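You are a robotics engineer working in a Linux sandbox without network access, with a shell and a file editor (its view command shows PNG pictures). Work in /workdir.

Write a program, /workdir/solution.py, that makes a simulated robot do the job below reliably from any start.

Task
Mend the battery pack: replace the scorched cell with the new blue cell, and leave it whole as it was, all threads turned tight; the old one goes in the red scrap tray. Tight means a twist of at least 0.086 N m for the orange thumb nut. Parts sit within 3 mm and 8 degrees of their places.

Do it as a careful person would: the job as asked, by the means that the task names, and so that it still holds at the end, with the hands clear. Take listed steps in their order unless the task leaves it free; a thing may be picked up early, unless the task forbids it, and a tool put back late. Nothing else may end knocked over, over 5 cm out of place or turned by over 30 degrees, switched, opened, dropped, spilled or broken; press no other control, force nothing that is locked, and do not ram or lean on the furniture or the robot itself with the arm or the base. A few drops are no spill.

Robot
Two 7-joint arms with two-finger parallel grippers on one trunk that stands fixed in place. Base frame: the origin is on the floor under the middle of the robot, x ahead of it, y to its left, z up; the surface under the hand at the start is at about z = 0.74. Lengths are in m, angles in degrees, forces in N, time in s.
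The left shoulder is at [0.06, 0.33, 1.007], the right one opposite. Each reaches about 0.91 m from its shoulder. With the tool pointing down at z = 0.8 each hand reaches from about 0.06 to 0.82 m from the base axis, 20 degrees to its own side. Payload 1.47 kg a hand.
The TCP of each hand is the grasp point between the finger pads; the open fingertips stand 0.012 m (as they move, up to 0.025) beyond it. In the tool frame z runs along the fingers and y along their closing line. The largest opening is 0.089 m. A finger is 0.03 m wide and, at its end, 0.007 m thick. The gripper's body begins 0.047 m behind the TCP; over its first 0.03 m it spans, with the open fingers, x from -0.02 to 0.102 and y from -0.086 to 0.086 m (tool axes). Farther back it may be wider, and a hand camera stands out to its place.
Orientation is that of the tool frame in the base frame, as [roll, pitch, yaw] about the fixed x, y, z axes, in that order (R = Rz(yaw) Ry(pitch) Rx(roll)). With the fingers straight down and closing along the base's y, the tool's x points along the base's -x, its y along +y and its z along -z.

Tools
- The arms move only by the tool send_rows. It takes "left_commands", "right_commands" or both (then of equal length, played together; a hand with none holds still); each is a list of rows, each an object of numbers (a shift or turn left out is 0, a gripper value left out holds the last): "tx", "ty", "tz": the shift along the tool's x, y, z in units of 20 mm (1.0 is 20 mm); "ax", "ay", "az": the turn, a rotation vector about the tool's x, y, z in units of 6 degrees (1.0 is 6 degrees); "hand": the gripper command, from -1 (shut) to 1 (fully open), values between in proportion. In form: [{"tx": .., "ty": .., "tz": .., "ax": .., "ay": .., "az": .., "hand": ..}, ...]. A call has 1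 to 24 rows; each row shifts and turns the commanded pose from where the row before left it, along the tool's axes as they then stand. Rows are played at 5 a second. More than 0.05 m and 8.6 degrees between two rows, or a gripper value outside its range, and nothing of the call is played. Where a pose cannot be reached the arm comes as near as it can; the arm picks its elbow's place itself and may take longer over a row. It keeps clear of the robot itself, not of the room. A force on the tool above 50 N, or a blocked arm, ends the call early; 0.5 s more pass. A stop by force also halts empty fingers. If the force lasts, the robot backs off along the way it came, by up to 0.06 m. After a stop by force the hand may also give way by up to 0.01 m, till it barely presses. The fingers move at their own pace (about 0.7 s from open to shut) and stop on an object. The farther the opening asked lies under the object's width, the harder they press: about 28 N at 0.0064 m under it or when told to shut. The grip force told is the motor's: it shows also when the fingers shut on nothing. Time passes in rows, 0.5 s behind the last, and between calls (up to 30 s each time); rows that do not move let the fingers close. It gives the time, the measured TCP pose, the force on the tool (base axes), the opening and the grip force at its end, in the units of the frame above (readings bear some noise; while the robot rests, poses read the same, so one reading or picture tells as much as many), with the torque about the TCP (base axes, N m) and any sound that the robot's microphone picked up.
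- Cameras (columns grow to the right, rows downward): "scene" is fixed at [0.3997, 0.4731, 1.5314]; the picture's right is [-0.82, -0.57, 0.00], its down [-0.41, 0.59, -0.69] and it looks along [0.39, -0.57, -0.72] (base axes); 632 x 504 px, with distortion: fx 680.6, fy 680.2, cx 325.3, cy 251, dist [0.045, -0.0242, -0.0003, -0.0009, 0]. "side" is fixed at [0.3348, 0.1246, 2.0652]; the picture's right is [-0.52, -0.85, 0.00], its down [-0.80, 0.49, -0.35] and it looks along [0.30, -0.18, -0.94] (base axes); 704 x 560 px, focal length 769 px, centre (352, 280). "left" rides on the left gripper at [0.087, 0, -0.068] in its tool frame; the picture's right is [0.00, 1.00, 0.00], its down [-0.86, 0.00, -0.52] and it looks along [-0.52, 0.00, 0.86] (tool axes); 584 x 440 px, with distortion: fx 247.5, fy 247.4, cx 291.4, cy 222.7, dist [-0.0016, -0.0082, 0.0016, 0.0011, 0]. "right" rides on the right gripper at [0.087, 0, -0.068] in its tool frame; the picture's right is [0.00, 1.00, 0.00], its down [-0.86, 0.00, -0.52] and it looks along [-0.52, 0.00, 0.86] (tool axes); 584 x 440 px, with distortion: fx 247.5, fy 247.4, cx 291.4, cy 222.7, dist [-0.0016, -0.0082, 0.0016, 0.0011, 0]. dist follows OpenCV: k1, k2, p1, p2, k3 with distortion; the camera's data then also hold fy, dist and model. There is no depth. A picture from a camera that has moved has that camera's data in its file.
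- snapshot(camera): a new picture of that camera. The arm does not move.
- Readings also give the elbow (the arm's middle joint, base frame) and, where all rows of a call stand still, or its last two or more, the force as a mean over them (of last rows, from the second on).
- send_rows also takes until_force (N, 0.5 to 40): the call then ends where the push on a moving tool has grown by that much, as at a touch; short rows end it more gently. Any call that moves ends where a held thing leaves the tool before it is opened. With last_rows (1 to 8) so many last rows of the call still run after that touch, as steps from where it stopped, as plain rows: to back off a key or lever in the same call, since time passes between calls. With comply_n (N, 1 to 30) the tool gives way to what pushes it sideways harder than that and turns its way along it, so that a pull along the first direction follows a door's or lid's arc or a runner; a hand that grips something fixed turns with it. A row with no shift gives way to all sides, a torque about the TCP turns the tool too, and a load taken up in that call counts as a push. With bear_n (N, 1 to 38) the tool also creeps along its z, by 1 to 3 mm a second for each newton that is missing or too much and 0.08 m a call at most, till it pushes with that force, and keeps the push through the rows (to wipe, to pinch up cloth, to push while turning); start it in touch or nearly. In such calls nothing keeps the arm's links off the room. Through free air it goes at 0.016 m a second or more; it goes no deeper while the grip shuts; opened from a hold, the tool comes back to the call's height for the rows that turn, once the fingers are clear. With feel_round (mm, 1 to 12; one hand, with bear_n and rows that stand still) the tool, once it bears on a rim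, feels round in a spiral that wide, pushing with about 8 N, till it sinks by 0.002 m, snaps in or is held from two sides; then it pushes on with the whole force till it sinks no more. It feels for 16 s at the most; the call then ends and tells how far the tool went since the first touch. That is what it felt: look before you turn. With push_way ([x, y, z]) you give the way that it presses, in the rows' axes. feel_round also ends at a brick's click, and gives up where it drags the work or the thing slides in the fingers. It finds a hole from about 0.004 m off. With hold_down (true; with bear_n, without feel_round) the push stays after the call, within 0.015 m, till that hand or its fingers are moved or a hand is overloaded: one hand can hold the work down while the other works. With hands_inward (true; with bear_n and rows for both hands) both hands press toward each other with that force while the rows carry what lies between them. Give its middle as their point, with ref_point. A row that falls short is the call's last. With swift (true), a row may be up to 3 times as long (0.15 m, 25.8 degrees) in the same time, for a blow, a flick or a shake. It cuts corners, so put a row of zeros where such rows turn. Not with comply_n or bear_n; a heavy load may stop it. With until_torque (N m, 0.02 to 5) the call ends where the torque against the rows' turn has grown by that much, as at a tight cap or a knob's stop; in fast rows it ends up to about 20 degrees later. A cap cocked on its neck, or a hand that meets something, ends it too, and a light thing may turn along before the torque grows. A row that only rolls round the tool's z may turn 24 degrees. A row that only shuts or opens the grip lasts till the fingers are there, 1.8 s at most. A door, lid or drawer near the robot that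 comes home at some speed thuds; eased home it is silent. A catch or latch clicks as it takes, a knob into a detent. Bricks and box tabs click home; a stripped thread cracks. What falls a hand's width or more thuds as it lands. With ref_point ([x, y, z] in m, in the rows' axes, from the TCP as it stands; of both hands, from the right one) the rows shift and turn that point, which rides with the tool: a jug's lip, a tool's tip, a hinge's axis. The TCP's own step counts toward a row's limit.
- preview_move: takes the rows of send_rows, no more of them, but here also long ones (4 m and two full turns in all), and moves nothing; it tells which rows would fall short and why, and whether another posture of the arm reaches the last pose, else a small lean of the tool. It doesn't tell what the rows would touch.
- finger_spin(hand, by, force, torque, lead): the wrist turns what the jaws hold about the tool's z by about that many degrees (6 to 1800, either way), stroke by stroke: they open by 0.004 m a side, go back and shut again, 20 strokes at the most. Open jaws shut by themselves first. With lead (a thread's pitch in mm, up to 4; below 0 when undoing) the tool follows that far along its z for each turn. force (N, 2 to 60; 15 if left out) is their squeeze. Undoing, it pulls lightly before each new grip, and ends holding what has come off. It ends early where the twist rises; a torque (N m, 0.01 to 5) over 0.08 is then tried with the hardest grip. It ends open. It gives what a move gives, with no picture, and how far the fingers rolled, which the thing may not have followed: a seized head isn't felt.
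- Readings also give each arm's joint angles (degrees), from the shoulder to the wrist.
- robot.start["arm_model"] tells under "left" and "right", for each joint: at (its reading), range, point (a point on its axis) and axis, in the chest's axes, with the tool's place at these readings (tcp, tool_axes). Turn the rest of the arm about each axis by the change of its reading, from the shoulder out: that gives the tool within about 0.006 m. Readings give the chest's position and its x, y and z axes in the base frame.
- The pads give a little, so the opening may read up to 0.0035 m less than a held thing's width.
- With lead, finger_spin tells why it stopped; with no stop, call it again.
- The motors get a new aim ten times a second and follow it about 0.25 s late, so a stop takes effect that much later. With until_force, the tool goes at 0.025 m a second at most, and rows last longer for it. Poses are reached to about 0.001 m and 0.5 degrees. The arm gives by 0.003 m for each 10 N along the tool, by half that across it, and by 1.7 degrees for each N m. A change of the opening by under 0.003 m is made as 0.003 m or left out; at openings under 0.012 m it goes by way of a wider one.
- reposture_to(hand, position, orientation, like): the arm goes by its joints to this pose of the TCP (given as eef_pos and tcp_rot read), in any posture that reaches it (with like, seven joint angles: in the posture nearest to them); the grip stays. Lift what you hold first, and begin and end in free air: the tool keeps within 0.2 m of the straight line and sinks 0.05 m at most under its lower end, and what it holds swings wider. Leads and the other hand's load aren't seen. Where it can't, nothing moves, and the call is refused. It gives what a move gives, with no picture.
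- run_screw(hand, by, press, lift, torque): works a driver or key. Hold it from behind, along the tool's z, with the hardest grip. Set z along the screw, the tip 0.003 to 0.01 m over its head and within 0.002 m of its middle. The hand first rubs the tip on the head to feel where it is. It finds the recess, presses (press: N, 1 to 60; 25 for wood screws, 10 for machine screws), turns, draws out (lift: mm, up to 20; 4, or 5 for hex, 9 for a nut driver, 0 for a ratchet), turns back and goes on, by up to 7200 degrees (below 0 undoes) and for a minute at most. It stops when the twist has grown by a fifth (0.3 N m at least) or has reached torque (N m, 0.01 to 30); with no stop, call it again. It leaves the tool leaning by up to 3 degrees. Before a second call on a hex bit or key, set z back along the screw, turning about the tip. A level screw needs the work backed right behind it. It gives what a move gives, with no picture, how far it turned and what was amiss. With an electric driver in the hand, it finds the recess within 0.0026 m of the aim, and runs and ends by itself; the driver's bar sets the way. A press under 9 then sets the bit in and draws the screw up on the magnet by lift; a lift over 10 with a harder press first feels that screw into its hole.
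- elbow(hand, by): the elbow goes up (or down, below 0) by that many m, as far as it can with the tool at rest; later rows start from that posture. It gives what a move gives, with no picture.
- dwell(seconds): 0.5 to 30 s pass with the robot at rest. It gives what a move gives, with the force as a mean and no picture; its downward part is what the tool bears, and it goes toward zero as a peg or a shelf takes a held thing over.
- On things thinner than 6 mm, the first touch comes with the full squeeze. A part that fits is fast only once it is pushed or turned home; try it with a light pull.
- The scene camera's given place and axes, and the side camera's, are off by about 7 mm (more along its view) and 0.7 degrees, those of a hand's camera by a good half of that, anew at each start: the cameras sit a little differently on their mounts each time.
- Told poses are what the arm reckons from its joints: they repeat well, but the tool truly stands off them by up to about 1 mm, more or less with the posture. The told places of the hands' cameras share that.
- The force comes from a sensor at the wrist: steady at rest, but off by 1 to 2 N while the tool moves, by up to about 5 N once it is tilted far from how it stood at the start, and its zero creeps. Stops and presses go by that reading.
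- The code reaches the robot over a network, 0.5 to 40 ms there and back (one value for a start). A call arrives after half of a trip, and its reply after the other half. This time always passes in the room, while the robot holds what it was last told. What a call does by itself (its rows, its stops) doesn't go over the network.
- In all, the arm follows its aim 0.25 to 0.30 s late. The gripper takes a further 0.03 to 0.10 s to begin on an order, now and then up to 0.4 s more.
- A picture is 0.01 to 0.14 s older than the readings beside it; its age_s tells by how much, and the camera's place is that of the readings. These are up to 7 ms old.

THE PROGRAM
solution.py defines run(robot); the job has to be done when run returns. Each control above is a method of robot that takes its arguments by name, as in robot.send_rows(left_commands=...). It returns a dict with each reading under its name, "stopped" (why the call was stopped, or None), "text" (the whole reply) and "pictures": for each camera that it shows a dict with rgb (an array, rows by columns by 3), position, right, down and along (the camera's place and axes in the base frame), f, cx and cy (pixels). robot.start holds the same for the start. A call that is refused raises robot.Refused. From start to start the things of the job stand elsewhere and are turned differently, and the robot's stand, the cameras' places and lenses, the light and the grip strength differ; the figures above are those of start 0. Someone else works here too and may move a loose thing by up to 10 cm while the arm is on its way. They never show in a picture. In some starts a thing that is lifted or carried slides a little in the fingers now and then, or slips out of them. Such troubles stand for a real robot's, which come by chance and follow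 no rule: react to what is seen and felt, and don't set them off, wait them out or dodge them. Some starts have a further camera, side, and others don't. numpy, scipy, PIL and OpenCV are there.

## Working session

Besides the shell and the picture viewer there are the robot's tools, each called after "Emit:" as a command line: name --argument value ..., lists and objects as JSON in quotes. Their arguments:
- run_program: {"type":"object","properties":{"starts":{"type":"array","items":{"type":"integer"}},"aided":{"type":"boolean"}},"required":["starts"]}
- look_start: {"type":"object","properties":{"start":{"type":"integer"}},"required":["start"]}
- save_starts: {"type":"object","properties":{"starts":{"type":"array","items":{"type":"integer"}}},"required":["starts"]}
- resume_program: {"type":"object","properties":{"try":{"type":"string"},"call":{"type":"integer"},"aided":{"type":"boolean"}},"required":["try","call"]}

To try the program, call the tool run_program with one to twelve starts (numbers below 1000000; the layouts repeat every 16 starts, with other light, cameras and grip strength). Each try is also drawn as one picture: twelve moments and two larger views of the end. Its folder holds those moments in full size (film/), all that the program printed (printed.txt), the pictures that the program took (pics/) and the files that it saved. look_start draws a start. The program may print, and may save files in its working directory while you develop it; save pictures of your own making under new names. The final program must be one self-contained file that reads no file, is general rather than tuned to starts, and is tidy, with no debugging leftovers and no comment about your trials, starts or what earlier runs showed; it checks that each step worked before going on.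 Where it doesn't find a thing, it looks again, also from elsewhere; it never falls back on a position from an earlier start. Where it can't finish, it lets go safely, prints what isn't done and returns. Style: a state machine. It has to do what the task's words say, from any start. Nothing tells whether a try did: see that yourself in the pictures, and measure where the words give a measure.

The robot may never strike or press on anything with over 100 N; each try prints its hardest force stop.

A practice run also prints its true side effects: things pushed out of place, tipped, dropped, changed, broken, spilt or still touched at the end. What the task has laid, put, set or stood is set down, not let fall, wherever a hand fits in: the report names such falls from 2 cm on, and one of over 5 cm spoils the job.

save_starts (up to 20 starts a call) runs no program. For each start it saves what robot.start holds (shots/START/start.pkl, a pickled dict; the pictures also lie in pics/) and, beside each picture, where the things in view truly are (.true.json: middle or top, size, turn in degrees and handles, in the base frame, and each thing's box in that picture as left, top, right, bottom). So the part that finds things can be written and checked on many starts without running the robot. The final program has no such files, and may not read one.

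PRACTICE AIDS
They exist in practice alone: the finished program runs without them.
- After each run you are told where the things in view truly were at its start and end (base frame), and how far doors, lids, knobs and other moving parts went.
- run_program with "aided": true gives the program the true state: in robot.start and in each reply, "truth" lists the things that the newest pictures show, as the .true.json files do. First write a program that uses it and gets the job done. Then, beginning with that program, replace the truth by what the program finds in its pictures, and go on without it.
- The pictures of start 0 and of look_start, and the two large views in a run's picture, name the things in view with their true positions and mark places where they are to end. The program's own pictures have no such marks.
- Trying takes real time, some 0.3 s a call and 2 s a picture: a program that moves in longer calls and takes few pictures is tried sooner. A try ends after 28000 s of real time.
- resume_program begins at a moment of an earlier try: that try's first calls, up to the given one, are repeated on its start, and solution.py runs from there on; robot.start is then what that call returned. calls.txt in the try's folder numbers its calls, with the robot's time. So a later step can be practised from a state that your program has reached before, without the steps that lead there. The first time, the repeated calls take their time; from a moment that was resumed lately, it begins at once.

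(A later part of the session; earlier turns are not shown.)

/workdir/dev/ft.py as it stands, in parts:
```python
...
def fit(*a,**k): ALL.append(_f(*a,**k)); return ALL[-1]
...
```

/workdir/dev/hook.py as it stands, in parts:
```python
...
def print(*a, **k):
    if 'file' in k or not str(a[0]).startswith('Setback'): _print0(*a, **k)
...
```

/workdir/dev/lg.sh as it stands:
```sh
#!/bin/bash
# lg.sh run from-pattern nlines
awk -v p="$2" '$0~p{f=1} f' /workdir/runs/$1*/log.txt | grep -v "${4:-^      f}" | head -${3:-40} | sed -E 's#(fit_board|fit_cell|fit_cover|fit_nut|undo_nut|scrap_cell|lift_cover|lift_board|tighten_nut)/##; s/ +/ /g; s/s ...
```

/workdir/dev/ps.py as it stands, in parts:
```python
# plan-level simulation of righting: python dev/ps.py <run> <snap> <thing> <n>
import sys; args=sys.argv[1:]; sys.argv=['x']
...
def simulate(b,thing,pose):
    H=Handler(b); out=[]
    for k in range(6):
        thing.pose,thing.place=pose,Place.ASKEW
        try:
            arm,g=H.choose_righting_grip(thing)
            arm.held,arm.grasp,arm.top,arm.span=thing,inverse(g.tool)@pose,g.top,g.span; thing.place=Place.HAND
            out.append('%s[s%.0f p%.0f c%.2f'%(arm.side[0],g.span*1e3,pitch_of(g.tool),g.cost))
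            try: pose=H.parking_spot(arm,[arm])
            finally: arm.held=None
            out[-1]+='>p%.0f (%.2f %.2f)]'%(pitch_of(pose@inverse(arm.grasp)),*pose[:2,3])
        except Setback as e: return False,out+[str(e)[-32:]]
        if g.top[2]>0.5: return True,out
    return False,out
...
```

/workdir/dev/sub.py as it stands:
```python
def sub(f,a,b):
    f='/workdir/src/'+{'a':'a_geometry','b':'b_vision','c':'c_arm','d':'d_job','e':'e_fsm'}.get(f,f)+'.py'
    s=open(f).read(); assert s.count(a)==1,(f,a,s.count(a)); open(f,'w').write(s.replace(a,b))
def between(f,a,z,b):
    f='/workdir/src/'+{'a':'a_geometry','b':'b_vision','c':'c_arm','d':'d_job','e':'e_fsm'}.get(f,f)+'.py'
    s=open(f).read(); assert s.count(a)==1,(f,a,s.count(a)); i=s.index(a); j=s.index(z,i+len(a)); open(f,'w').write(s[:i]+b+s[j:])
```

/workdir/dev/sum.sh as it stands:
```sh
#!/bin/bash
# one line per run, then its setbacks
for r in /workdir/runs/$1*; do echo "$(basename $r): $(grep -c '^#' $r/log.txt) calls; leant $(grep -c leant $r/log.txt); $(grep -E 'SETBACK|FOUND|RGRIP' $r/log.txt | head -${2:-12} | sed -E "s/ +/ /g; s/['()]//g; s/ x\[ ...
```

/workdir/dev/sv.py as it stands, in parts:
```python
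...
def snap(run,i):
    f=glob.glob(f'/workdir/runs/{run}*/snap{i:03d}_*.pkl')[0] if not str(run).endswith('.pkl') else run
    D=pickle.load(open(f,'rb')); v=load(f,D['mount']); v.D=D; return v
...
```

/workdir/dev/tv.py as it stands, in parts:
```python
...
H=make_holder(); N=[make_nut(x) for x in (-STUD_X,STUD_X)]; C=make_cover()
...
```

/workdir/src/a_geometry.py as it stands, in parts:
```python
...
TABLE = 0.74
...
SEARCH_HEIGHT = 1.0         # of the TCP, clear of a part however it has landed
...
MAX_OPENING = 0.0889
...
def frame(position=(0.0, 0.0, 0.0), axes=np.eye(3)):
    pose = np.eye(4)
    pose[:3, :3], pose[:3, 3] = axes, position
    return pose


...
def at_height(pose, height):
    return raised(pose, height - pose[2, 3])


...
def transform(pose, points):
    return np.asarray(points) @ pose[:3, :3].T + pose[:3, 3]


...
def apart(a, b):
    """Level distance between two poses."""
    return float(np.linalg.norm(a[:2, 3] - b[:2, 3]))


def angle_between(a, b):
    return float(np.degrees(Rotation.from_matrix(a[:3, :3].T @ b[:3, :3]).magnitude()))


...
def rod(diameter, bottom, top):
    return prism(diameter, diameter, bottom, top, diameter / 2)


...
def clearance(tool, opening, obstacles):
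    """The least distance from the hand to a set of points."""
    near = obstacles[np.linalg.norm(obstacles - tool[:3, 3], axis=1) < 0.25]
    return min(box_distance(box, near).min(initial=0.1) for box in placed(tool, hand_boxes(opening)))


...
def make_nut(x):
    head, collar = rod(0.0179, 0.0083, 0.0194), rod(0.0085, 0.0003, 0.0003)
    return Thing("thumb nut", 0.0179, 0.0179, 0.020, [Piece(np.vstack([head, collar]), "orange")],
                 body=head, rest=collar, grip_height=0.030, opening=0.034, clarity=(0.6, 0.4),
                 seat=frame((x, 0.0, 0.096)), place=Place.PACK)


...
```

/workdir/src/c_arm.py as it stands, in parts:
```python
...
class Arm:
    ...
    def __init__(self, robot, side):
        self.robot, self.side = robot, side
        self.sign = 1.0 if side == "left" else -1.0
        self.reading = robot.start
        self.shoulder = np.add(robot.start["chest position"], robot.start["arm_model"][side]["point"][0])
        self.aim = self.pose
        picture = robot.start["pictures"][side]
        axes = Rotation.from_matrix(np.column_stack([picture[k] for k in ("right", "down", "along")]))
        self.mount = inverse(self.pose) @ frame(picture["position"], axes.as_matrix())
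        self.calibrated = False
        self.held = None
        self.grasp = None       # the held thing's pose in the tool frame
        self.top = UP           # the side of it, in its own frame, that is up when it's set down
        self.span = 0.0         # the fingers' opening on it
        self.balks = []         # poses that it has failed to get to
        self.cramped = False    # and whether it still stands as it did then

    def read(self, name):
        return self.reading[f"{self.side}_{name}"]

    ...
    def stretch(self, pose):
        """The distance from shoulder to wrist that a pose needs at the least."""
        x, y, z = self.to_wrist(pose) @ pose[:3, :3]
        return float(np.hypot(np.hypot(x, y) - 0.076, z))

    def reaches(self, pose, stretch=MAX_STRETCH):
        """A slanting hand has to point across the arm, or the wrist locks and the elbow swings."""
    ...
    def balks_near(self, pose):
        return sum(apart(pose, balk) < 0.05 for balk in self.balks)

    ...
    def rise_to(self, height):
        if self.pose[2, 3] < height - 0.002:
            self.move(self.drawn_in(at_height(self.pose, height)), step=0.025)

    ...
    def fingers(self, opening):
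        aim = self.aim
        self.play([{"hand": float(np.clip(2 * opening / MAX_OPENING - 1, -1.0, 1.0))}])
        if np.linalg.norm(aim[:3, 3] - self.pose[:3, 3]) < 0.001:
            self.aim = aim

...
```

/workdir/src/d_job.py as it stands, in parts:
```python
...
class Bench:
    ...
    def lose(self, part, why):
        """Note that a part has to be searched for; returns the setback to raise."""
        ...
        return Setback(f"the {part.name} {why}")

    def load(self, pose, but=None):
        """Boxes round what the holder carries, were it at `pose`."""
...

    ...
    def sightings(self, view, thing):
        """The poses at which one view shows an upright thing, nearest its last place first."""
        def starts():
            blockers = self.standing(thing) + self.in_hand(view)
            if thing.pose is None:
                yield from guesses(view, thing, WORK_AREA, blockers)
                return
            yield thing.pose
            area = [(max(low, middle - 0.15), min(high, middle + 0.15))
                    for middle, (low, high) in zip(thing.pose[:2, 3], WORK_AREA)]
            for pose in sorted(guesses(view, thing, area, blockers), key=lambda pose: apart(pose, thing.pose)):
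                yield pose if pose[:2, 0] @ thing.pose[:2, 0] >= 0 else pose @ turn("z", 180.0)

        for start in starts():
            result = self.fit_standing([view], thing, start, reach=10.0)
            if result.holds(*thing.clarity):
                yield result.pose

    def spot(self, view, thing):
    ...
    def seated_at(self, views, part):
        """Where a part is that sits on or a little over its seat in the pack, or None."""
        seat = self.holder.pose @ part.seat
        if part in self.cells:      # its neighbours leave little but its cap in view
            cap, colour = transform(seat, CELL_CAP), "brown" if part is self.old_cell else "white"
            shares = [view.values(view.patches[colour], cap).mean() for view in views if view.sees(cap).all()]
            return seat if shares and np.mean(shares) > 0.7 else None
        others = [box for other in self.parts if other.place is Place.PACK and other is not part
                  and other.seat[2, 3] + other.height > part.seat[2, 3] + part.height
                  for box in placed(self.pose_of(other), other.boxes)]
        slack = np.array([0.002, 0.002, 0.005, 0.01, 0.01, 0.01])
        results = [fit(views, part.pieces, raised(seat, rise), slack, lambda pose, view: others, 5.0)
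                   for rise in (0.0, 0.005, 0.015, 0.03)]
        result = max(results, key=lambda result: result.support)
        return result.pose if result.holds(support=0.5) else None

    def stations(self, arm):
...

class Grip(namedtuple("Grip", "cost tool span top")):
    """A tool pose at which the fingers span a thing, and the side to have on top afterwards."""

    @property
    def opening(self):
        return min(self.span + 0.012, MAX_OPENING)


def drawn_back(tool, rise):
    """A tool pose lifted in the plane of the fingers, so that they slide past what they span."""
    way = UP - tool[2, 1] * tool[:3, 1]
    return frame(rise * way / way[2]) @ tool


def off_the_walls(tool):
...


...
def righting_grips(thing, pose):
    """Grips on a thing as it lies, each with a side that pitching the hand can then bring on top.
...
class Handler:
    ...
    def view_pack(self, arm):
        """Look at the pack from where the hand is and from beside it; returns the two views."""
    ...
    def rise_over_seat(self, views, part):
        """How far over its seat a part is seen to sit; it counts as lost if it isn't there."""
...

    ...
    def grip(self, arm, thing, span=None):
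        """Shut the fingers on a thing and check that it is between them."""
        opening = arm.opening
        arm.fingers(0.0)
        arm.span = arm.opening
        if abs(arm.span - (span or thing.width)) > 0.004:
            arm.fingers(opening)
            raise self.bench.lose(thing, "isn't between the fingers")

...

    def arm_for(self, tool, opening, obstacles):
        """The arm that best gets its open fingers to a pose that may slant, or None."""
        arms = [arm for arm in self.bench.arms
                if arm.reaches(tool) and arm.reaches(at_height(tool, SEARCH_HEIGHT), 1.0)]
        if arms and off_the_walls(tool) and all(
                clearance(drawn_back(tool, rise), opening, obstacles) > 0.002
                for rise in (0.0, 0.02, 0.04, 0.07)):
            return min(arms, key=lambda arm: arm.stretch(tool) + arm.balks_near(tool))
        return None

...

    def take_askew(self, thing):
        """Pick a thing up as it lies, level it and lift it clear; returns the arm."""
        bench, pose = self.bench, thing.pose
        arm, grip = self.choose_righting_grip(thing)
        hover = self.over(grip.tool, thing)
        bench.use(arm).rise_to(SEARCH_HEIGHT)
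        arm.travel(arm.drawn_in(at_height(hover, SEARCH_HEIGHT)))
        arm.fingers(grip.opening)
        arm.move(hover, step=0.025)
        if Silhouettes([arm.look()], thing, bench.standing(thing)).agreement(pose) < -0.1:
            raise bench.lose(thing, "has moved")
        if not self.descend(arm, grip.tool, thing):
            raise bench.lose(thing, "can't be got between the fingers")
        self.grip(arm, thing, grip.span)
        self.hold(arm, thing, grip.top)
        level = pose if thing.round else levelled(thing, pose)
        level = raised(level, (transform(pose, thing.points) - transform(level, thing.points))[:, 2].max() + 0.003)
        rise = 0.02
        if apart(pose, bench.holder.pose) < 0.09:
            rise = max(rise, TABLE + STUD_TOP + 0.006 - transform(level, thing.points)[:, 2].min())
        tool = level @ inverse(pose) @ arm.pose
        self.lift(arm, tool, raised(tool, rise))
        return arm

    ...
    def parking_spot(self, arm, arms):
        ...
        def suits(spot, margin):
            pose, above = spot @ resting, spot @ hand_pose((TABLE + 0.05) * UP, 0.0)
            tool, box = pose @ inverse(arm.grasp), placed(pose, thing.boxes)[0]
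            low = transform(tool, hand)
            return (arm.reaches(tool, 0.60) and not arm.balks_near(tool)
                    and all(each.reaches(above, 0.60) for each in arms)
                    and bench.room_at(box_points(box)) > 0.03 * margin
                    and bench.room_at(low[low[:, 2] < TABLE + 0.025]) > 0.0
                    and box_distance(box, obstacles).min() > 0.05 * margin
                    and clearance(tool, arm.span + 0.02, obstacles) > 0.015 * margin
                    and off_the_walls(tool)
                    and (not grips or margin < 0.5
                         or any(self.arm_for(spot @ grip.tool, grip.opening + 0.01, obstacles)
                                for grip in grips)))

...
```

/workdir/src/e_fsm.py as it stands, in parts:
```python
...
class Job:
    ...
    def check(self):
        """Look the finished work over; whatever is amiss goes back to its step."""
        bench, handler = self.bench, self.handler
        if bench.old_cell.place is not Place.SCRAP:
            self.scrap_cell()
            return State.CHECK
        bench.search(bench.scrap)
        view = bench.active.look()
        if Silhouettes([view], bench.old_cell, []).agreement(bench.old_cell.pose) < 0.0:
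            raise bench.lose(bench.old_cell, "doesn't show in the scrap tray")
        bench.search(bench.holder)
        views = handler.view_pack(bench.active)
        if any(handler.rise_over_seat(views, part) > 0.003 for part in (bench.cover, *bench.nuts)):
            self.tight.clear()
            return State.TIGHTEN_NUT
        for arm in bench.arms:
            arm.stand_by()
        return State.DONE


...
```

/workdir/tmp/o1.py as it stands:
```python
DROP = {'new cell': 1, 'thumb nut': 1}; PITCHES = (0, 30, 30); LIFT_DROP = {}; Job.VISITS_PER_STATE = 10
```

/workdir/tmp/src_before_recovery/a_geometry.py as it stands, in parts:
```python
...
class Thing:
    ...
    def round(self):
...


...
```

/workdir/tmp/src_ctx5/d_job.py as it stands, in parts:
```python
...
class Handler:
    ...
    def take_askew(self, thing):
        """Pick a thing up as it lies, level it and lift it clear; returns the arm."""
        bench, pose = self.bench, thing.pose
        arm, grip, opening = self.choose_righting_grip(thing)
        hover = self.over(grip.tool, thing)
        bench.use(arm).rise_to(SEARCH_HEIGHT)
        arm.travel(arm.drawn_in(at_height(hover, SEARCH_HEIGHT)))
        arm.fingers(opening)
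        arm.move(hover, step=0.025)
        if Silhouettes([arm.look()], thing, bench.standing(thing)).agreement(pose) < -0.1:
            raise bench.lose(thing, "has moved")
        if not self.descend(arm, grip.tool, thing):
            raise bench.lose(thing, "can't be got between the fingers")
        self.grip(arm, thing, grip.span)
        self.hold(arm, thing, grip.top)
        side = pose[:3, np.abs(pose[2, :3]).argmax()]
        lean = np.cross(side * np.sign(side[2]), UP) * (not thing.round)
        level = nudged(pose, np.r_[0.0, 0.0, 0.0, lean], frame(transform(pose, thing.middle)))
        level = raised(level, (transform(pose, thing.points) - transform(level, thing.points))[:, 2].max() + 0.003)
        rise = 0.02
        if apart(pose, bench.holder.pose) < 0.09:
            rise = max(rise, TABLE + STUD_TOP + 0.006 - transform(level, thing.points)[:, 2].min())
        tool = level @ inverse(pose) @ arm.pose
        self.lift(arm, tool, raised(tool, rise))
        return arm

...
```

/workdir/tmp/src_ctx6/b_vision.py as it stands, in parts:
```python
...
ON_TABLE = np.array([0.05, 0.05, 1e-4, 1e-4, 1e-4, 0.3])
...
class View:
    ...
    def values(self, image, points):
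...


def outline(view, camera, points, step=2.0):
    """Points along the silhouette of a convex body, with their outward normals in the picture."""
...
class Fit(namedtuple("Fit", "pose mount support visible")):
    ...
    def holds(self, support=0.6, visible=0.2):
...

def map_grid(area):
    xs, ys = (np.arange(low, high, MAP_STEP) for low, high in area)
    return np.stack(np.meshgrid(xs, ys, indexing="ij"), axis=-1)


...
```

```bash
cd /workdir; python - <<'E'
import re,pickle,numpy as np
exec(open('/workdir/src/a_geometry.py').read())
np.set_printoptions(precision=3,suppress=True,linewidth=200)
P=np.array([[0.401,-0.272,0.76]])
for l in open('runs/034_start33/log.txt'):
    m=re.match(r'#(\d+) t\d+ ([lr]) (\S+) n\d+ \[(.*?)\] \[(.*?)\].* w([\d.]+)',l)
    if m and 203<int(m[1])<441:
        T=frame(eval(m[4]),Rotation.from_euler('xyz',eval(m[5]),degrees=True).as_matrix())
        c=clearance(T,float(m[6]),P)
        if c<0.07: print(m[1],m[2],m[3][-50:],m[4],m[5],'%.3f'%c)
T=pickle.load(open('/workdir/runs/034_start33/truth.pkl','rb'))
for n,t,things in T:
    if 200<n<445: 
        x=[(name[-5:],np.round(c,3).tolist(),yaw) for name,c,yaw,tilt in things if np.hypot(c[0]-0.41,c[1]+0.27)<0.07]
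        if x: print(n,x)
E
ls runs/034_start33/film
```

```text
204 r lift_cover/take/reach_for/fingers 0.4004, -0.2726, 0.7985 180.0, 0.1, 149.6 0.035
244 r lift_board/park/set_down/travel/move 0.4161, -0.3516, 0.7976 -180.0, -0.2, 29.7 0.056
246 r lift_board/park/set_down/move 0.4161, -0.3524, 0.7808 180.0, -0.1, 30.2 0.047
247 r lift_board/park/set_down/lower/feel 0.4168, -0.3526, 0.7663 -179.6, 0.0, 30.2 0.039
248 r lift_board/park/set_down/let_go/fingers 0.4165, -0.3525, 0.7663 -179.7, 0.3, 30.1 0.032
249 r lift_board/park/set_down/let_go/move 0.416, -0.3519, 0.7898 -179.7, 0.3, 30.1 0.045
315 r nstall/take_to/take/reach_for/close_in/travel/move 0.417, -0.3523, 0.79 -179.7, 0.0, 29.5 0.046
317 r /refit/install/take_to/take/reach_for/descend/move 0.4172, -0.3516, 0.7819 179.9, -0.1, 30.0 0.042
318 r /refit/install/take_to/take/reach_for/descend/feel 0.417, -0.3516, 0.767 179.9, -0.1, 30.0 0.031
319 r fit_board/refit/install/take_to/take/grip/fingers 0.417, -0.3516, 0.7671 179.9, -0.2, 30.0 0.038
320 r fit_board/refit/install/take_to/take/lift/feel 0.4173, -0.3519, 0.7866 179.9, -0.1, 30.0 0.051
368 r nstall/take_to/take/reach_for/close_in/travel/move 0.401, -0.2722, 0.7998 179.9, 0.0, 122.6 0.023
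370 r it_nut/install/take_to/take/reach_for/descend/move 0.4009, -0.2724, 0.7909 179.8, 0.0, 127.7 0.018
371 r it_nut/install/take_to/take/reach_for/descend/feel 0.4011, -0.2726, 0.7702 179.8, 0.0, 127.7 0.017
372 r fit_nut/install/take_to/take/grip/fingers 0.4011, -0.2725, 0.7702 -179.7, 0.2, 127.7 0.008
373 r fit_nut/install/take_to/take/lift/feel 0.4007, -0.2724, 0.7903 -179.7, 0.2, 127.7 0.010
439 r nstall/take_to/take/reach_for/close_in/travel/move 0.3854, -0.1934, 0.7996 -179.8, 0.1, 115.4 0.064
203 [('b nut', [0.401, -0.272, 0.75], -165.0)]
207 [('b nut', [0.401, -0.272, 0.75], -165.0)]
210 [('b nut', [0.401, -0.272, 0.75], -165.0)]
216 [('b nut', [0.401, -0.272, 0.75], -165.0)]
219 [('b nut', [0.401, -0.272, 0.75], -165.0)]
222 [('b nut', [0.401, -0.272, 0.75], -165.0)]
227 [('b nut', [0.401, -0.272, 0.75], -165.0)]
231 [('b nut', [0.401, -0.272, 0.75], -165.0)]
234 [('b nut', [0.401, -0.272, 0.75], -165.0)]
239 [('b nut', [0.401, -0.272, 0.75], -165.0)]
242 [('b nut', [0.401, -0.272, 0.75], -165.0)]
245 [('b nut', [0.401, -0.272, 0.75], -165.0)]
250 [('b nut', [0.401, -0.272, 0.75], -165.0)]
254 [('b nut', [0.401, -0.272, 0.75], -165.0)]
257 [('b nut', [0.401, -0.272, 0.75], -165.0)]
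260 [('b nut', [0.401, -0.272, 0.75], -165.0)]
266 [('b nut', [0.401, -0.272, 0.75], -165.0)]
269 [('b nut', [0.401, -0.272, 0.75], -165.0)]
272 [('b nut', [0.401, -0.272, 0.75], -165.0)]
276 [('b nut', [0.401, -0.272, 0.75], -165.0)]
281 [('b nut', [0.401, -0.272, 0.75], -165.0)]
286 [('b nut', [0.401, -0.272, 0.75], -165.0)]
289 [('b nut', [0.401, -0.272, 0.75], -165.0)]
296 [('b nut', [0.401, -0.272, 0.75], -165.0)]
299 [('b nut', [0.401, -0.272, 0.75], -165.0)]
309 [('b nut', [0.401, -0.272, 0.75], -165.0)]
313 [('b nut', [0.401, -0.272, 0.75], -165.0)]
316 [('b nut', [0.401, -0.272, 0.75], -165.0)]
323 [('b nut', [0.401, -0.272, 0.75], -165.0)]
326 [('b nut', [0.401, -0.272, 0.75], -165.0)]
335 [('b nut', [0.401, -0.272, 0.75], -165.0)]
338 [('b nut', [0.401, -0.272, 0.75], -165.0)]
341 [('b nut', [0.401, -0.272, 0.75], -165.0)]
344 [('b nut', [0.401, -0.272, 0.75], -165.0)]
351 [('b nut', [0.401, -0.272, 0.75], -165.0)]
354 [('b nut', [0.401, -0.272, 0.75], -165.0)]
360 [('b nut', [0.401, -0.272, 0.75], -165.0)]
363 [('b nut', [0.401, -0.272, 0.75], -165.0)]
366 [('b nut', [0.401, -0.272, 0.75], -165.0)]
369 [('b nut', [0.401, -0.272, 0.75], -165.0)]
440 [('b nut', [0.436, -0.27, 0.749], -170.0)]
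444 [('b nut', [0.436, -0.27, 0.749], -170.0)]
00_0s.png
01_37s.png
02_86s.png
03_126s.png
04_180s.png
05_252s.png
06_395s.png
07_544s.png
08_710s.png
09_830s.png
10_970s.png
11_1111s.png
```

```bash
cd /workdir; W=150 dev/lg.sh 034_start33 "^#435 " 14; echo; W=200 dev/lg.sh 034_start32 "cant be gripped|can't be gripped" 3;  grep -B8 -m1 "be gripped" runs/034_start32/log.txt | cut -c1-200; echo; grep -B3 -m1 "didn't get" runs/034_start36/log.txt | cut -c1-330; echo; grep -B6 -m1 "slipped out" runs/034_start40/log.txt | cut -c1-300
```

```text
#435 t650 r install/take_to/take/reach_for/fingers n1 [0.4735, -0.1379, 0.9198] [-179.9, -0.2, -55.6] F[-0.1, 0.2, -0.1] Mz0.0 w0.0336 g0.0 q=60,0,-35
#436 t653 r install/take_to/take/reach_for/close_in/travel/move n14 [0.386, -0.1924, 0.8985] [180.0, -0.1, 43.1] err [-0.04 0.4 -0.5 ] F[-0.2, 0.1, -0
#437 SNAP 71 install/take_to/take/reach_for/close_in/look
 fit thumb nut 1 sup 0.91 vis 1.00 [ 385.9 -192.8 740. ] yaw 160.0 TRUE-ERR [-0.09 0.16 -0.01] yaw 0.0 tilt 0
#438 t656 r install/take_to/take/reach_for/close_in/travel/move n11 [0.3862, -0.1918, 0.8987] [179.9, 0.0, 115.0] err [ 0.29 1.04 -0.33] F[-0.1, 0.4, 
#439 t658 r install/take_to/take/reach_for/close_in/travel/move n5 [0.3854, -0.1934, 0.7996] [-179.8, 0.1, 115.4] err [-0.51 -0.56 0.21] F[-0.1, 0.1, 
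#440 SNAP 72 install/take_to/take/reach_for/close_in/look
 fit thumb nut 2 sup 0.00 vis 1.00 [ 385.9 -192.8 740. ] yaw 163.1 TRUE-ERR [-50.12 77.17 0.99] yaw 0.0 tilt 90
#441 t658 r install/take_to/take/reach_for/fingers n1 [0.3854, -0.1932, 0.7997] [-179.8, 0.0, 115.4] F[-0.2, 0.1, -0.2] Mz0.0 w0.0336 g0.1 q=92,-8,-72
#442 t660 r install/take_to/take/reach_for/close_in/travel/rise_to/move n5 [0.385, -0.1936, 0.8987] [-179.8, 0.1, 115.4] err [-0.4 -0.4 -0.36] F[-0.4,
#443 t662 r install/take_to/take/reach_for/close_in/travel/move n10 [0.3865, -0.1927, 0.899] [-179.8, 0.1, 44.7] err [ 0.59 0.14 -0. ] F[-0.4, 0.2, -0
#444 SNAP 73 install/take_to/take/reach_for/close_in/look
 fit thumb nut 1 sup 0.00 vis 1.00 [ 385.9 -192.8 740. ] yaw 160.0 TRUE-ERR [-50.09 77.16 1. ] yaw 0.0 tilt 90
 fit thumb nut 1 sup 0.69 vis 1.00 [ 435.7 -265.3 740. ] yaw -175.7 TRUE-ERR [-0.26 4.71 1. ] yaw 0.0 tilt 90

!!!! SETBACK the contact board can't be gripped in the usual way where it stands
 RGRIP contact board right cost 0.29 span 0.026 top [0. 0. 1.] pitch 0 heading 90 in thing [-7. -0. 27.]
#325 t504 r right_part/take_askew/rise_to/move n6 [0.4002, -0.1146, 1.0005] [179.9, -0.1, 19.9] err [ 0.2 -0.7 0.5] F[-0.4, 0.1, 0.2] Mz0.0 w0.0456 g0.0 q=31,-14,1,126,0,67,12 ey=-0.34
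#320 SNAP 54 fit_board/refit/install/take_to/take/reach_for/close_in/look
   fit contact board 2 sup 0.01 vis 1.00 [ 399.9 -113.6  740. ] yaw -90.1 TRUE-ERR [-14.06  65.44  -0.02] yaw -0.1 tilt 0
#321 t497 r fit_board/refit/install/take_to/take/reach_for/fingers n1 [0.4003, -0.114, 0.7903] [179.8, -0.1, 90.3]  F[-0.2, -0.2, 0.4] Mz0.01 w0.0456 g0.1   q=33,6,0,142,0,30,-58 ey=-0.28
#322 t499 r fit_board/refit/install/take_to/take/reach_for/close_in/travel/rise_to/move n6 [0.4009, -0.114, 0.8996] [179.8, -0.1, 90.3] err [0.6  0.   0.52] F[-0.1, 0.2, 0.3] Mz0.0 w0.0456 g0.0   q=32
#323 t502 r fit_board/refit/install/take_to/take/reach_for/close_in/travel/move n10 [0.4, -0.1139, 0.8992] [179.9, -0.1, 19.8] err [ 0.04 -0.29  0.2 ] F[0.0, 0.1, 0.4] Mz0.01 w0.0456 g0.0   q=27,-7,4,
#324 SNAP 55 fit_board/refit/install/take_to/take/reach_for/close_in/look
   fit contact board 1 sup 0.12 vis 1.00 [ 396.7 -107.9  740. ] yaw -90.4 TRUE-ERR [-18.27  77.12   0.  ] yaw -0.4 tilt 0
   fit contact board 1 sup 0.99 vis 1.00 [ 414.8 -184.7  740. ] yaw -90.4 TRUE-ERR [-0.19  0.27  0.01] yaw -0.4 tilt 0
!!!! SETBACK the contact board can't be gripped in the usual way where it stands

#4 SNAP 0 survey/look_from/look
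#5 t7 l survey/look_from/travel/lift_elbow n0 [0.3996, 0.1802, 1.0404] [-179.9, 0.1, -160.2]  F[0.0, 0.1, 0.1] Mz0.01 w0.0888 g0.1 {'hand': 'left', 'by': 0.3}  q=-71,-67,54,120,51,105,175 ey=0.07
#6 t9 l survey/look_from/travel/move n9 [0.5469, 0.148, 1.0388] [179.6, 0.0, -160.0] err [-33.1   8.   -1.2] F[0.0, 0.2, -0.3] Mz0.01 w0.0888 g0.0   q=-115,-88,46,88,89,133,175 ey=0.08
!!!! SETBACK the left hand didn't get where it was sent

#301 SNAP 50 fit_cell/install/close_in/look
   HELD new cell true-believed (tool axes) [-0.56 -0.24 -0.55] tilt 0 yaw 0.0
   fit cell holder 1 sup 1.00 vis 0.68 [576.4  87.9 740. ] yaw -97.9 TRUE-ERR [-0.6  -1.12  0.5 ] yaw 0.1 tilt 0
      f sup 0.89 vis 0.75 [-0.03  0.01  0.14] [ 0.15 -0.03 -0.01] 
   grasp new cell change [-0.03  0.01  0.14] [ 0.15 -0.03 -0.01] now [ 0.8   0.01 64.38] TRUE-ERR [-0.41 -0.5  -0.68] yaw 0.0 tilt 0
#302 t459 l fit_cell/install/close_in/travel/move n24 [0.5135, 0.0933, 0.9379] [179.9, 0.3, -72.2] err [-59.46  28.89  -0.52] F[-0.4, -0.1, -0.3] Mz0.01 w0.0 g22.7  heard: thud stopped in row 4 (left hand): the held thing left the tool; the comman q=10,10,18,110,-3,60,-41 ey=0.30
!!!! SETBACK the new cell slipped out of the fingers
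```

```bash
cd /workdir; python - <<'E'
exec(open('/workdir/dev/sub.py').read())
sub('d','''            if result.holds(*thing.clarity):
                yield result.pose
''','''            if result.holds(*thing.clarity) and (thing not in self.nuts or bore_shows(view, result.pose)):
                yield result.pose
''')
sub('b','''def map_grid(area):''','''def bore_shows(view, pose):
    """Whether a nut turns up its dark bore; on its side it has much the same outline."""
    bore, face = (view.values(view.image[..., 0], transform(pose, rod(diameter, 0.0194, 0.0194)))
                  for diameter in (0.001, 0.011))
    return bore.mean() < 0.7 * np.median(face)


def map_grid(area):''')
sub('d','''        return result.pose if result.holds(support=0.5) else None
''','''        return result.pose if result.holds(support=0.4 if part in self.nuts else 0.5) else None
''')
sub('e','''        views = handler.view_pack(bench.active)
        if any(handler.rise_over_seat(views, part) > 0.003 for part in (bench.cover, *bench.nuts)):
''','''        if handler.rise_over_seat(handler.view_pack(bench.active), bench.cover) > 0.003:
''')
sub('c','''        self.cramped = False    # and whether it still stands as it did then
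''','''        self.cramped = True     # its joints may stand near their limits
''')
sub('c','''        self.cramped = False
        if apart(self.pose, frame(position)) > 0.02:
            self.rise_to(0.98)
''','''        if self.cramped or apart(self.pose, frame(position)) > 0.02:
            self.cramped = False
            self.rise_to(0.98)
''')
between('d','class Grip(','def drawn_back','''# A tool pose at which the fingers span a thing, and the side to have on top afterwards.
Grip = namedtuple("Grip", "cost tool span top")


''')
between('d','    def arm_for(','    def take_askew','''    def arm_for(self, tool, opening, obstacles, room=0.002):
        """The arm that best gets its open fingers to a pose that may slant, or None."""
        arms = [arm for arm in self.bench.arms
                if arm.reaches(tool) and arm.reaches(at_height(tool, SEARCH_HEIGHT), 1.0)]
        if arms and off_the_walls(tool) and all(
                clearance(drawn_back(tool, rise), opening, obstacles) > room
                for rise in (0.0, 0.02, 0.04, 0.07)):
            return min(arms, key=lambda arm: arm.stretch(tool) + arm.balks_near(tool))
        return None

    def choose_righting_grip(self, thing):
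        """The arm, the cheapest grip that it gets to, and the opening to go there with.
        A grip like one tried before costs more."""
        def cost(grip):
            return grip.cost + 0.4 * sum(
                apart(grip.tool, tool) < 0.015 and angle_between(grip.tool, tool) < 20.0
                for tool in self.tried)

        obstacles = self.bench.obstacles(thing)
        grips = sorted(righting_grips(thing, thing.pose), key=cost)
        for (play, room), grip in product(((0.012, 0.002), (0.005, 0.0003)), grips):
            opening = min(grip.span + play, MAX_OPENING)
            arm = self.arm_for(grip.tool, opening, obstacles, room)
            if arm is not None:
                self.tried.append(grip.tool)
                return arm, grip, opening
        thing.fallen = False
        raise self.bench.lose(thing, "lies where no hand can get at it")

''')
sub('d','arm, grip = self.choose_righting_grip(thing)','arm, grip, opening = self.choose_righting_grip(thing)')
sub('d','arm.fingers(grip.opening)','arm.fingers(opening)')
sub('d','grip.opening + 0.01,','grip.span + 0.02,')
s=open('dev/ps.py').read().replace("arm,g=H.","arm,g,_=H."); open('dev/ps.py','w').write(s)
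E
cat > tmp/a.py <<'E'
exec(open('/workdir/dev/sv.py').read())
R={0:[],90:[],180:[]}
for f in sorted(glob.glob('/workdir/runs/03[234]*/snap*.pkl'))[::3]:
    D=pickle.load(open(f,'rb'))
    if not any(k in D['tag'] for k in ('nut','find','right')): continue
    c=[t for t in D['truth'] if 'nut' in t['name'] and 'foot_top_z' in t and t['centre'][2]<0.756]
    if not c: continue
    v=snap(f,0)
    for t in c:
        T=frame((*t['centre'][:2],TABLE))
        if apart(T,v.tool)>0.12 or D['held']: continue
        F=fit([v],make_nut(0).pieces,T,ON_TABLE,reach=6)
        if not F.holds(0.5,0.4): continue
        b,fa=(v.values(v.image[...,0],transform(F.pose,rod(d,.0194,.0194))) for d in (.001,.011))
        R[int(round(t['tilt']/90)*90)].append(round(float(b.mean()/np.median(fa)),2))
for k in R: r=sorted(R[k]); print(k,len(r),r[:8],r[-12:])
E
python tmp/a.py > tmp/s1.txt 2>&1 &
export GAP=0.0001,0.003; python dev/ps.py 033_start31 80 cell 30 | grep -v "^ok";python dev/ps.py 033_start31 80 board 15 | grep -v "^ok";  python dev/ps.py 033_start31 24 nut 15 | grep -v "^ok"; wait; cat tmp/s1.txt
```

```text
BAD [ 0.37 -0.23] gap 1 tilt 90 lies where no hand can get at it 1s
29 of 30
BAD [ 0.5  -0.07] gap 2 tilt 180 lies where no hand can get at it 1s
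14 of 15
BAD [ 0.67 -0.29] gap 0 tilt 180 lies where no hand can get at it 3s
14 of 15
0 63 [0.08, 0.09, 0.11, 0.12, 0.13, 0.13, 0.13, 0.14] [0.53, 0.54, 0.54, 0.58, 0.59, 0.63, 0.64, 0.64, 0.66, 0.68, 0.69, 0.69]
90 65 [1.01, 1.01, 1.01, 1.01, 1.02, 1.02, 1.02, 1.03] [1.15, 1.15, 1.16, 1.16, 1.16, 1.17, 1.17, 1.18, 1.18, 1.18, 1.2, 1.21]
180 1 [0.23] [0.23]
```

```bash
cd /workdir; sed -i 's/return bore.mean() < 0.7 \*/return bore.mean() < 0.85 */' src/b_vision.py; echo "DROP = {'cover': 1, 'contact board': 1, 'scorched cell': 1}; PITCHES = (0, 0, 20); WHEN = ('scrap_cell', 'fit_board', 'fit_cover'); Job.VISITS_PER_STATE = 8" > tmp/o1.py; ./build.sh dev/drop.py tmp/o1.py
```

```text
2070 solution.py
```

Emit:
run_program --starts '[44,45,46,47,48,51]' --aided true

```text
start 44: the program ran to its end; ended at 2534 s after 1459 calls; force stops 0; side effects: none; picture: runs/035_start44/film.png
truly, at the start (base frame, m): cell holder middle [0.576, -0.088, 0.795], turned -93.0 degrees; blue cell middle [0.501, 0.074, 0.776], turned -37.0 degrees; pack cover middle [0.576, -0.088, 0.796], turned -93.0 degrees; orange thumb nut middle [0.579, -0.021, 0.846], turned -93.0 degrees; orange thumb nut middle [0.573, -0.155, 0.846], turned -93.0 degrees; red scrap tray top [0.649, -0.269, 0.744], turned -93.0 degrees; pack parts tray middle [0.602, 0.146, 0.748], turned -89.0 degrees
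truly, at the end (base frame, m): cell holder middle [0.575, -0.091, 0.795], turned -96.0 degrees; blue cell middle [0.572, -0.113, 0.788], turned -62.0 degrees; pack cover middle [0.575, -0.092, 0.796], turned -96.0 degrees; orange thumb nut middle [0.582, -0.024, 0.846], turned 28.0 degrees; orange thumb nut middle [0.568, -0.157, 0.846], turned 119.0 degrees; scorched cell middle [0.651, -0.273, 0.776], turned -92.0 degrees; red scrap tray top [0.651, -0.273, 0.744], turned -93.0 degrees; yellow plug middle [0.426, 0.584, 0.746], turned -90.0 degrees
The pack is mended and the scorched cell is in the scrap tray.
calls [1459, 333]

start 45: the program ran to its end; ended at 1625 s after 1010 calls; force stops 0; side effects: none; picture: runs/035_start45/film.png
truly, at the start (base frame, m): cell holder middle [0.543, 0.06, 0.795], turned -116.0 degrees; blue cell middle [0.499, 0.369, 0.776], turned 131.0 degrees; pack cover middle [0.543, 0.06, 0.796], turned -116.0 degrees; orange thumb nut middle [0.572, 0.12, 0.846], turned -116.0 degrees; orange thumb nut middle [0.514, 0.0, 0.846], turned -116.0 degrees; red scrap tray top [0.631, -0.138, 0.744], turned -73.0 degrees; red scrap tray middle [0.631, -0.138, 0.752], turned -73.0 degrees; pack parts tray middle [0.604, 0.324, 0.748], turned -86.0 degrees; orange workshop t-shirt middle [0.609, -0.438, 0.776], its own corners (two of the hem, then the upper outer ends) [[0.614, -0.358, 0.742], [0.632, -0.434, 0.741], [0.511, -0.455, 0.741], [0.682, -0.378, 0.743]], the middle of its top edge [0.557, -0.529, 0.742], 17% lying open
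truly, at the end (base frame, m): cell holder middle [0.543, 0.06, 0.795], turned -116.0 degrees; pack cover middle [0.542, 0.059, 0.796], turned 64.0 degrees; orange thumb nut middle [0.572, 0.12, 0.846], turned -173.0 degrees; orange thumb nut middle [0.513, 0.0, 0.846], turned 121.0 degrees; scorched cell middle [0.63, -0.136, 0.776], turned 148.0 degrees; red scrap tray top [0.631, -0.138, 0.744], turned -73.0 degrees; orange workshop t-shirt middle [0.609, -0.438, 0.776], its own corners (two of the hem, then the upper outer ends) [[0.614, -0.358, 0.742], [0.632, -0.434, 0.741], [0.511, -0.455, 0.741], [0.682, -0.378, 0.743]], the middle of its top edge [0.557, -0.529, 0.742], 17% lying open; pack parts tray middle [0.604, 0.324, 0.748], turned -86.0 degrees
The pack is mended and the scorched cell is in the scrap tray.
calls [1010, 188]

start 46: the program ran to its end; ended at 1326 s after 866 calls; force stops 0; side effects: none; picture: runs/035_start46/film.png
truly, at the start (base frame, m): cell holder middle [0.612, -0.008, 0.795], turned -57.0 degrees; blue cell middle [0.633, 0.187, 0.776], turned 177.0 degrees; pack cover middle [0.612, -0.008, 0.796], turned -57.0 degrees; orange thumb nut middle [0.575, 0.048, 0.846], turned -57.0 degrees; orange thumb nut middle [0.649, -0.064, 0.846], turned -57.0 degrees; red scrap tray top [0.649, -0.192, 0.744], turned -98.0 degrees
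truly, at the end (base frame, m): cell holder middle [0.613, -0.009, 0.795], turned -56.0 degrees; blue cell middle [0.625, -0.028, 0.788], turned -133.0 degrees; pack cover middle [0.613, -0.009, 0.796], turned 124.0 degrees; orange thumb nut middle [0.575, 0.047, 0.846], turned 119.0 degrees; orange thumb nut middle [0.65, -0.065, 0.846], turned -162.0 degrees; scorched cell middle [0.649, -0.192, 0.776], turned -34.0 degrees; red scrap tray top [0.649, -0.193, 0.744], turned -98.0 degrees
The pack is mended and the scorched cell is in the scrap tray.
calls [866, 159]

start 47: the program ran to its end; ended at 1694 s after 823 calls; force stops 0; side effects: none; picture: runs/035_start47/film.png
truly, at the start (base frame, m): cell holder middle [0.573, -0.066, 0.795], turned -75.0 degrees; blue cell middle [0.669, 0.06, 0.776], turned -38.0 degrees; pack cover middle [0.573, -0.066, 0.796], turned -75.0 degrees; orange thumb nut middle [0.555, -0.001, 0.846], turned -75.0 degrees; orange thumb nut middle [0.591, -0.13, 0.846], turned -75.0 degrees; red scrap tray top [0.711, -0.279, 0.744], turned 58.0 degrees
truly, at the end (base frame, m): cell holder middle [0.572, -0.066, 0.795], turned -74.0 degrees; blue cell middle [0.56, -0.022, 0.788], turned -74.0 degrees; blue cell middle [0.566, -0.044, 0.788], turned -74.0 degrees; blue cell middle [0.572, -0.066, 0.788], turned -74.0 degrees; blue cell middle [0.578, -0.088, 0.788], turned -52.0 degrees; blue cell middle [0.585, -0.11, 0.788], turned -74.0 degrees; contact board middle [0.572, -0.065, 0.826], turned 106.0 degrees; pack cover middle [0.372, 0.044, 0.759], turned -117.0 degrees; orange thumb nut middle [0.418, -0.161, 0.75], turned 169.0 degrees; orange thumb nut middle [0.415, -0.24,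 0.75], turned 170.0 degrees; scorched cell middle [0.71, -0.278, 0.776], turned 136.0 degrees; red scrap tray top [0.711, -0.279, 0.744], turned 58.0 degrees
Not done: refitting the cover; putting the thumb nuts back on; tightening the thumb nuts; checking the mended pack.
calls [823, 236]

start 48: the program ran to its end; ended at 853 s after 526 calls; force stops 0; side effects: none; picture: runs/035_start48/film.png
truly, at the start (base frame, m): cell holder middle [0.644, -0.048, 0.795], turned -123.0 degrees; blue cell middle [0.71, 0.163, 0.776], turned 50.0 degrees; pack cover middle [0.644, -0.048, 0.796], turned -123.0 degrees; orange thumb nut middle [0.681, 0.008, 0.846], turned -123.0 degrees; orange thumb nut middle [0.607, -0.104, 0.846], turned -123.0 degrees; red scrap tray top [0.804, -0.228, 0.744], turned -97.0 degrees
truly, at the end (base frame, m): cell holder middle [0.645, -0.047, 0.795], turned -123.0 degrees; blue cell middle [0.67, -0.009, 0.788], turned -123.0 degrees; blue cell middle [0.657, -0.028, 0.788], turned -123.0 degrees; blue cell middle [0.645, -0.047, 0.788], turned -123.0 degrees; blue cell middle [0.632, -0.067, 0.788], turned -139.0 degrees; blue cell middle [0.62, -0.086, 0.788], turned -123.0 degrees; contact board middle [0.493, -0.115, 0.745], turned 12.0 degrees; pack cover middle [0.463, -0.062, 0.78], turned -150.0 degrees; orange thumb nut middle [0.497, 0.048, 0.75], turned -119.0 degrees; orange thumb nut middle [0.496, -0.175, 0.75], turned 111.0 degrees; scorched cell middle [0.787, -0.225, 0.776], turned -25.0 degrees; red scrap tray top [0.804, -0.228, 0.744], turned -97.0 degrees
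Not done: refitting the contact board; refitting the cover; putting the thumb nuts back on; tightening the thumb nuts; checking the mended pack.
calls [526, 133]

start 51: the program ran to its end; ended at 1504 s after 1012 calls; force stops 0; side effects: bp dead was dropped, not set down; picture: runs/035_start51/film.png
truly, at the start (base frame, m): cell holder middle [0.617, -0.107, 0.795], turned -85.0 degrees; blue cell middle [0.567, 0.094, 0.776], turned -36.0 degrees; pack cover middle [0.617, -0.107, 0.796], turned -85.0 degrees; orange thumb nut middle [0.611, -0.04, 0.846], turned -85.0 degrees; orange thumb nut middle [0.623, -0.173, 0.846], turned -85.0 degrees; red scrap tray top [0.629, -0.283, 0.744], turned -101.0 degrees; pack parts tray middle [0.602, 0.152, 0.748], turned -94.0 degrees; red scrap tray middle [0.629, -0.283, 0.752], turned -101.0 degrees
truly, at the end (base frame, m): cell holder middle [0.617, -0.108, 0.795], turned -88.0 degrees; blue cell middle [0.617, -0.13, 0.788], turned -24.0 degrees; pack cover middle [0.617, -0.108, 0.796], turned -88.0 degrees; orange thumb nut middle [0.615, -0.041, 0.846], turned 125.0 degrees; orange thumb nut middle [0.619, -0.175, 0.846], turned -129.0 degrees; scorched cell middle [0.628, -0.282, 0.776], turned 132.0 degrees; red scrap tray top [0.629, -0.283, 0.744], turned -101.0 degrees; yellow plug middle [0.426, 0.584, 0.746], turned -90.0 degrees; yellow patch lead middle [0.32, 0.608, 0.742]; red scrap tray middle [0.629, -0.283, 0.752], turned -101.0 degrees; yellow plug middle [0.426, 0.632, 0.746], turned -90.0 degrees
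The pack is mended and the scorched cell is in the scrap tray.
calls [1012, 178]
```

```bash
cd /workdir; dev/sum.sh 035 24
```

```text
035_start44: 1459 calls; leant 0; !! the scorched cell slipped out of the fingers; FOUND scorched cell ASKEW, err [-0.09 -0.87 0.2 ] tilt 90 true tilt 90,; RGRIP scorched cell left p 0 heading -19;!! the scorched cell cant be got between the fingers; FOUND scorched cell ASKEW, err [-0.31 -0.14 0.2 ] tilt 90 true tilt 90,; RGRIP scorched cell right p 15 heading 71;!! the right hand didnt get where it was sent; RGRIP scorched cell left p 15 heading -109; FOUND scorched cell ASKEW, err [ 0.14 -1.71 0.2 ] tilt 90 true tilt 90,; RGRIP scorched cell left p 60 heading 60;!! the contact board slipped out of the fingers; FOUND contact board TABLE, err [-0.05 0.25 0.05] tilt 0 true tilt 0,;!! the contact board cant be gripped in the usual way where it stands; RGRIP contact board left p 0 heading -159;!! the cover slipped out of the fingers; FOUND cover TABLE, err [-0.42 0.52 -0.03] tilt 0 true tilt 0,;!! the cover slipped out of the fingers; FOUND cover None; FOUND cover None; FOUND cover None; FOUND cover None;!! the cover cant be found; FOUND cover None; FOUND cover None;
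035_start45: 1010 calls; leant 0; !! the scorched cell slipped out of the fingers; FOUND scorched cell ASKEW, err [ 0.71 -0.61 0.21] tilt 90 true tilt 90,; RGRIP scorched cell left p 0 heading -159;!! the scorched cell cant be got between the fingers; FOUND scorched cell ASKEW, err [ 1.2 -1.36 0.18] tilt 90 true tilt 90,; RGRIP scorched cell left p 0 heading 111;!! the scorched cell cant be got between the fingers; FOUND scorched cell ASKEW, err [ 1.35 -1.25 0.2 ] tilt 90 true tilt 90,; RGRIP scorched cell left p 0 heading 21;!! the scorched cell cant be got between the fingers; FOUND scorched cell ASKEW, err [ 1.44 -1.1 0.19] tilt 90 true tilt 90,; RGRIP scorched cell left p 0 heading -69; FOUND scorched cell ASKEW, err [-1.51 -0.38 0.22] tilt 90 true tilt 90,; RGRIP scorched cell left p -30 heading -150;!! the contact board slipped out of the fingers; FOUND contact board TABLE, err [0.55 0.05 0.01] tilt 0 true tilt 0,;!! the cover slipped out of the fingers; FOUND cover ASKEW, err [ 0.03 -0.29 0.44] tilt 90 true tilt 90,; RGRIP cover left p -15 heading 7; FOUND cover ASKEW, err [ 0.39 -0.11 0.45] tilt 90 true tilt 90,; RGRIP cover left p -30 heading -90; FOUND cover ASKEW, err [ 0.67 -0.17 -0.1 ] tilt 90 true tilt 90,; RGRIP cover right p 60 heading 150;
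035_start46: 866 calls; leant 0; !! the scorched cell slipped out of the fingers; FOUND scorched cell ASKEW, err [0.66 0.28 0.19] tilt 90 true tilt 90,;!! the scorched cell lies where no hand can get at it; FOUND scorched cell ASKEW, err [0.74 0.35 0.2 ] tilt 90 true tilt 90,;!! the scorched cell lies where no hand can get at it; FOUND scorched cell ASKEW, err [0.64 0.21 0.19] tilt 90 true tilt 90,;!! the scorched cell lies where no hand can get at it; FOUND scorched cell ASKEW, err [0.81 0.15 0.2 ] tilt 90 true tilt 90,; RGRIP scorched cell right p 30 heading -7; FOUND scorched cell ASKEW, err [-0.94 0.19 0.18] tilt 90 true tilt 90,; RGRIP scorched cell right p -30 heading 150;!! the contact board slipped out of the fingers; FOUND contact board TABLE, err [-0.86 -0.09 0.04] tilt 0 true tilt 0,;!! the cover slipped out of the fingers; FOUND cover TABLE, err [-0.61 0.4 -0.02] tilt 0 true tilt 0,;
035_start47: 823 calls; leant 0; !! the scorched cell slipped out of the fingers; FOUND scorched cell ASKEW, err [ 0.19 -0.65 0.17] tilt 90 true tilt 90,; RGRIP scorched cell left p 45 heading -55; FOUND scorched cell ASKEW, err [-0.62 -0.23 0.19] tilt 90 true tilt 90,; RGRIP scorched cell left p 60 heading 29;!! the contact board slipped out of the fingers; FOUND contact board TABLE, err [-0.19 0.44 0.04] tilt 0 true tilt 0,;!! the cover slipped out of the fingers; FOUND cover None;!! the cover cant be found; FOUND cover None;!! the cover cant be found; FOUND cover None;!! the cover cant be found; FOUND cover None;!! the cover cant be found; FOUND cover None; FOUND cover None; FOUND cover None;!! the cover cant be found; FOUND cover None; FOUND cover None;!! the cover cant be found; FOUND cover None;
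035_start48: 526 calls; leant 0; !! the scorched cell slipped out of the fingers; FOUND scorched cell ASKEW, err [ 1.37 -0.33 0.3 ] tilt 0 true tilt 0,; RGRIP scorched cell right p 0 heading 145;!! the contact board slipped out of the fingers; FOUND contact board TABLE, err [0.98 0.1 0.02] tilt 0 true tilt 0,;!! the contact board cant be gripped in the usual way where it stands;!! the contact board lies where no hand can get at it; FOUND contact board TABLE, err [ 1.05 -0.14 0.04] tilt 0 true tilt 0,;!! the contact board cant be gripped in the usual way where it stands;!! the contact board lies where no hand can get at it; FOUND contact board TABLE, err [ 1.34 -0.15 0.02] tilt 0 true tilt 0,;!! the contact board cant be gripped in the usual way where it stands;!! the contact board lies where no hand can get at it; FOUND contact board TABLE, err [ 0.91 -0.34 0.05] tilt 0 true tilt 0,;!! the contact board cant be gripped in the usual way where it stands;!! the contact board lies where no hand can get at it; FOUND contact board TABLE, err [ 1.25 -0.39 0.03] tilt 0 true tilt 0,;!! the contact board cant be gripped in the usual way where it stands;!! the contact board lies where no hand can get at it; FOUND contact board TABLE, err [ 1.11 -0.42 0. ] tilt 0 true tilt 0,;!! the contact board cant be gripped in the usual way where it stands;!! the contact board lies where no hand can get at it; FOUND contact board TABLE, err [ 0.87 -0.7 -0.01] tilt 0 true tilt 0,;!! the contact board cant be gripped in the usual way where it stands;
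035_start51: 1012 calls; leant 0; !! the scorched cell slipped out of the fingers; FOUND scorched cell ASKEW, err [ 1.51 -2.13 0.26] tilt 81 true tilt 97,; RGRIP scorched cell right p 60 heading 116;!! the contact board slipped out of the fingers; FOUND contact board TABLE, err [ 0.13 -0.87 0.03] tilt 0 true tilt 0,;!! the cover slipped out of the fingers; FOUND cover ASKEW, err [ 0.85 -1.06 0.52] tilt 90 true tilt 90,; RGRIP cover right p 0 heading -18; FOUND cover ASKEW, err [ 0.25 -1.45 0.48] tilt 90 true tilt 90,; RGRIP cover right p -30 heading 90; FOUND cover ASKEW, err [ 0.17 -0.89 -0.07] tilt 90 true tilt 90,; RGRIP cover left p 60 heading -115;!! the thumb nut cant be gripped in the usual way where it stands; RGRIP thumb nut right p 0 heading 159; FOUND thumb nut ASKEW, err [ 0.91 -1.38 1.82] tilt 173 true tilt 180,; RGRIP thumb nut right p 60 heading -65; FOUND thumb nut ASKEW, err [ 0.95 -0.07 0. ] tilt 90 true tilt 90,; RGRIP thumb nut right p 60 heading 87;
```

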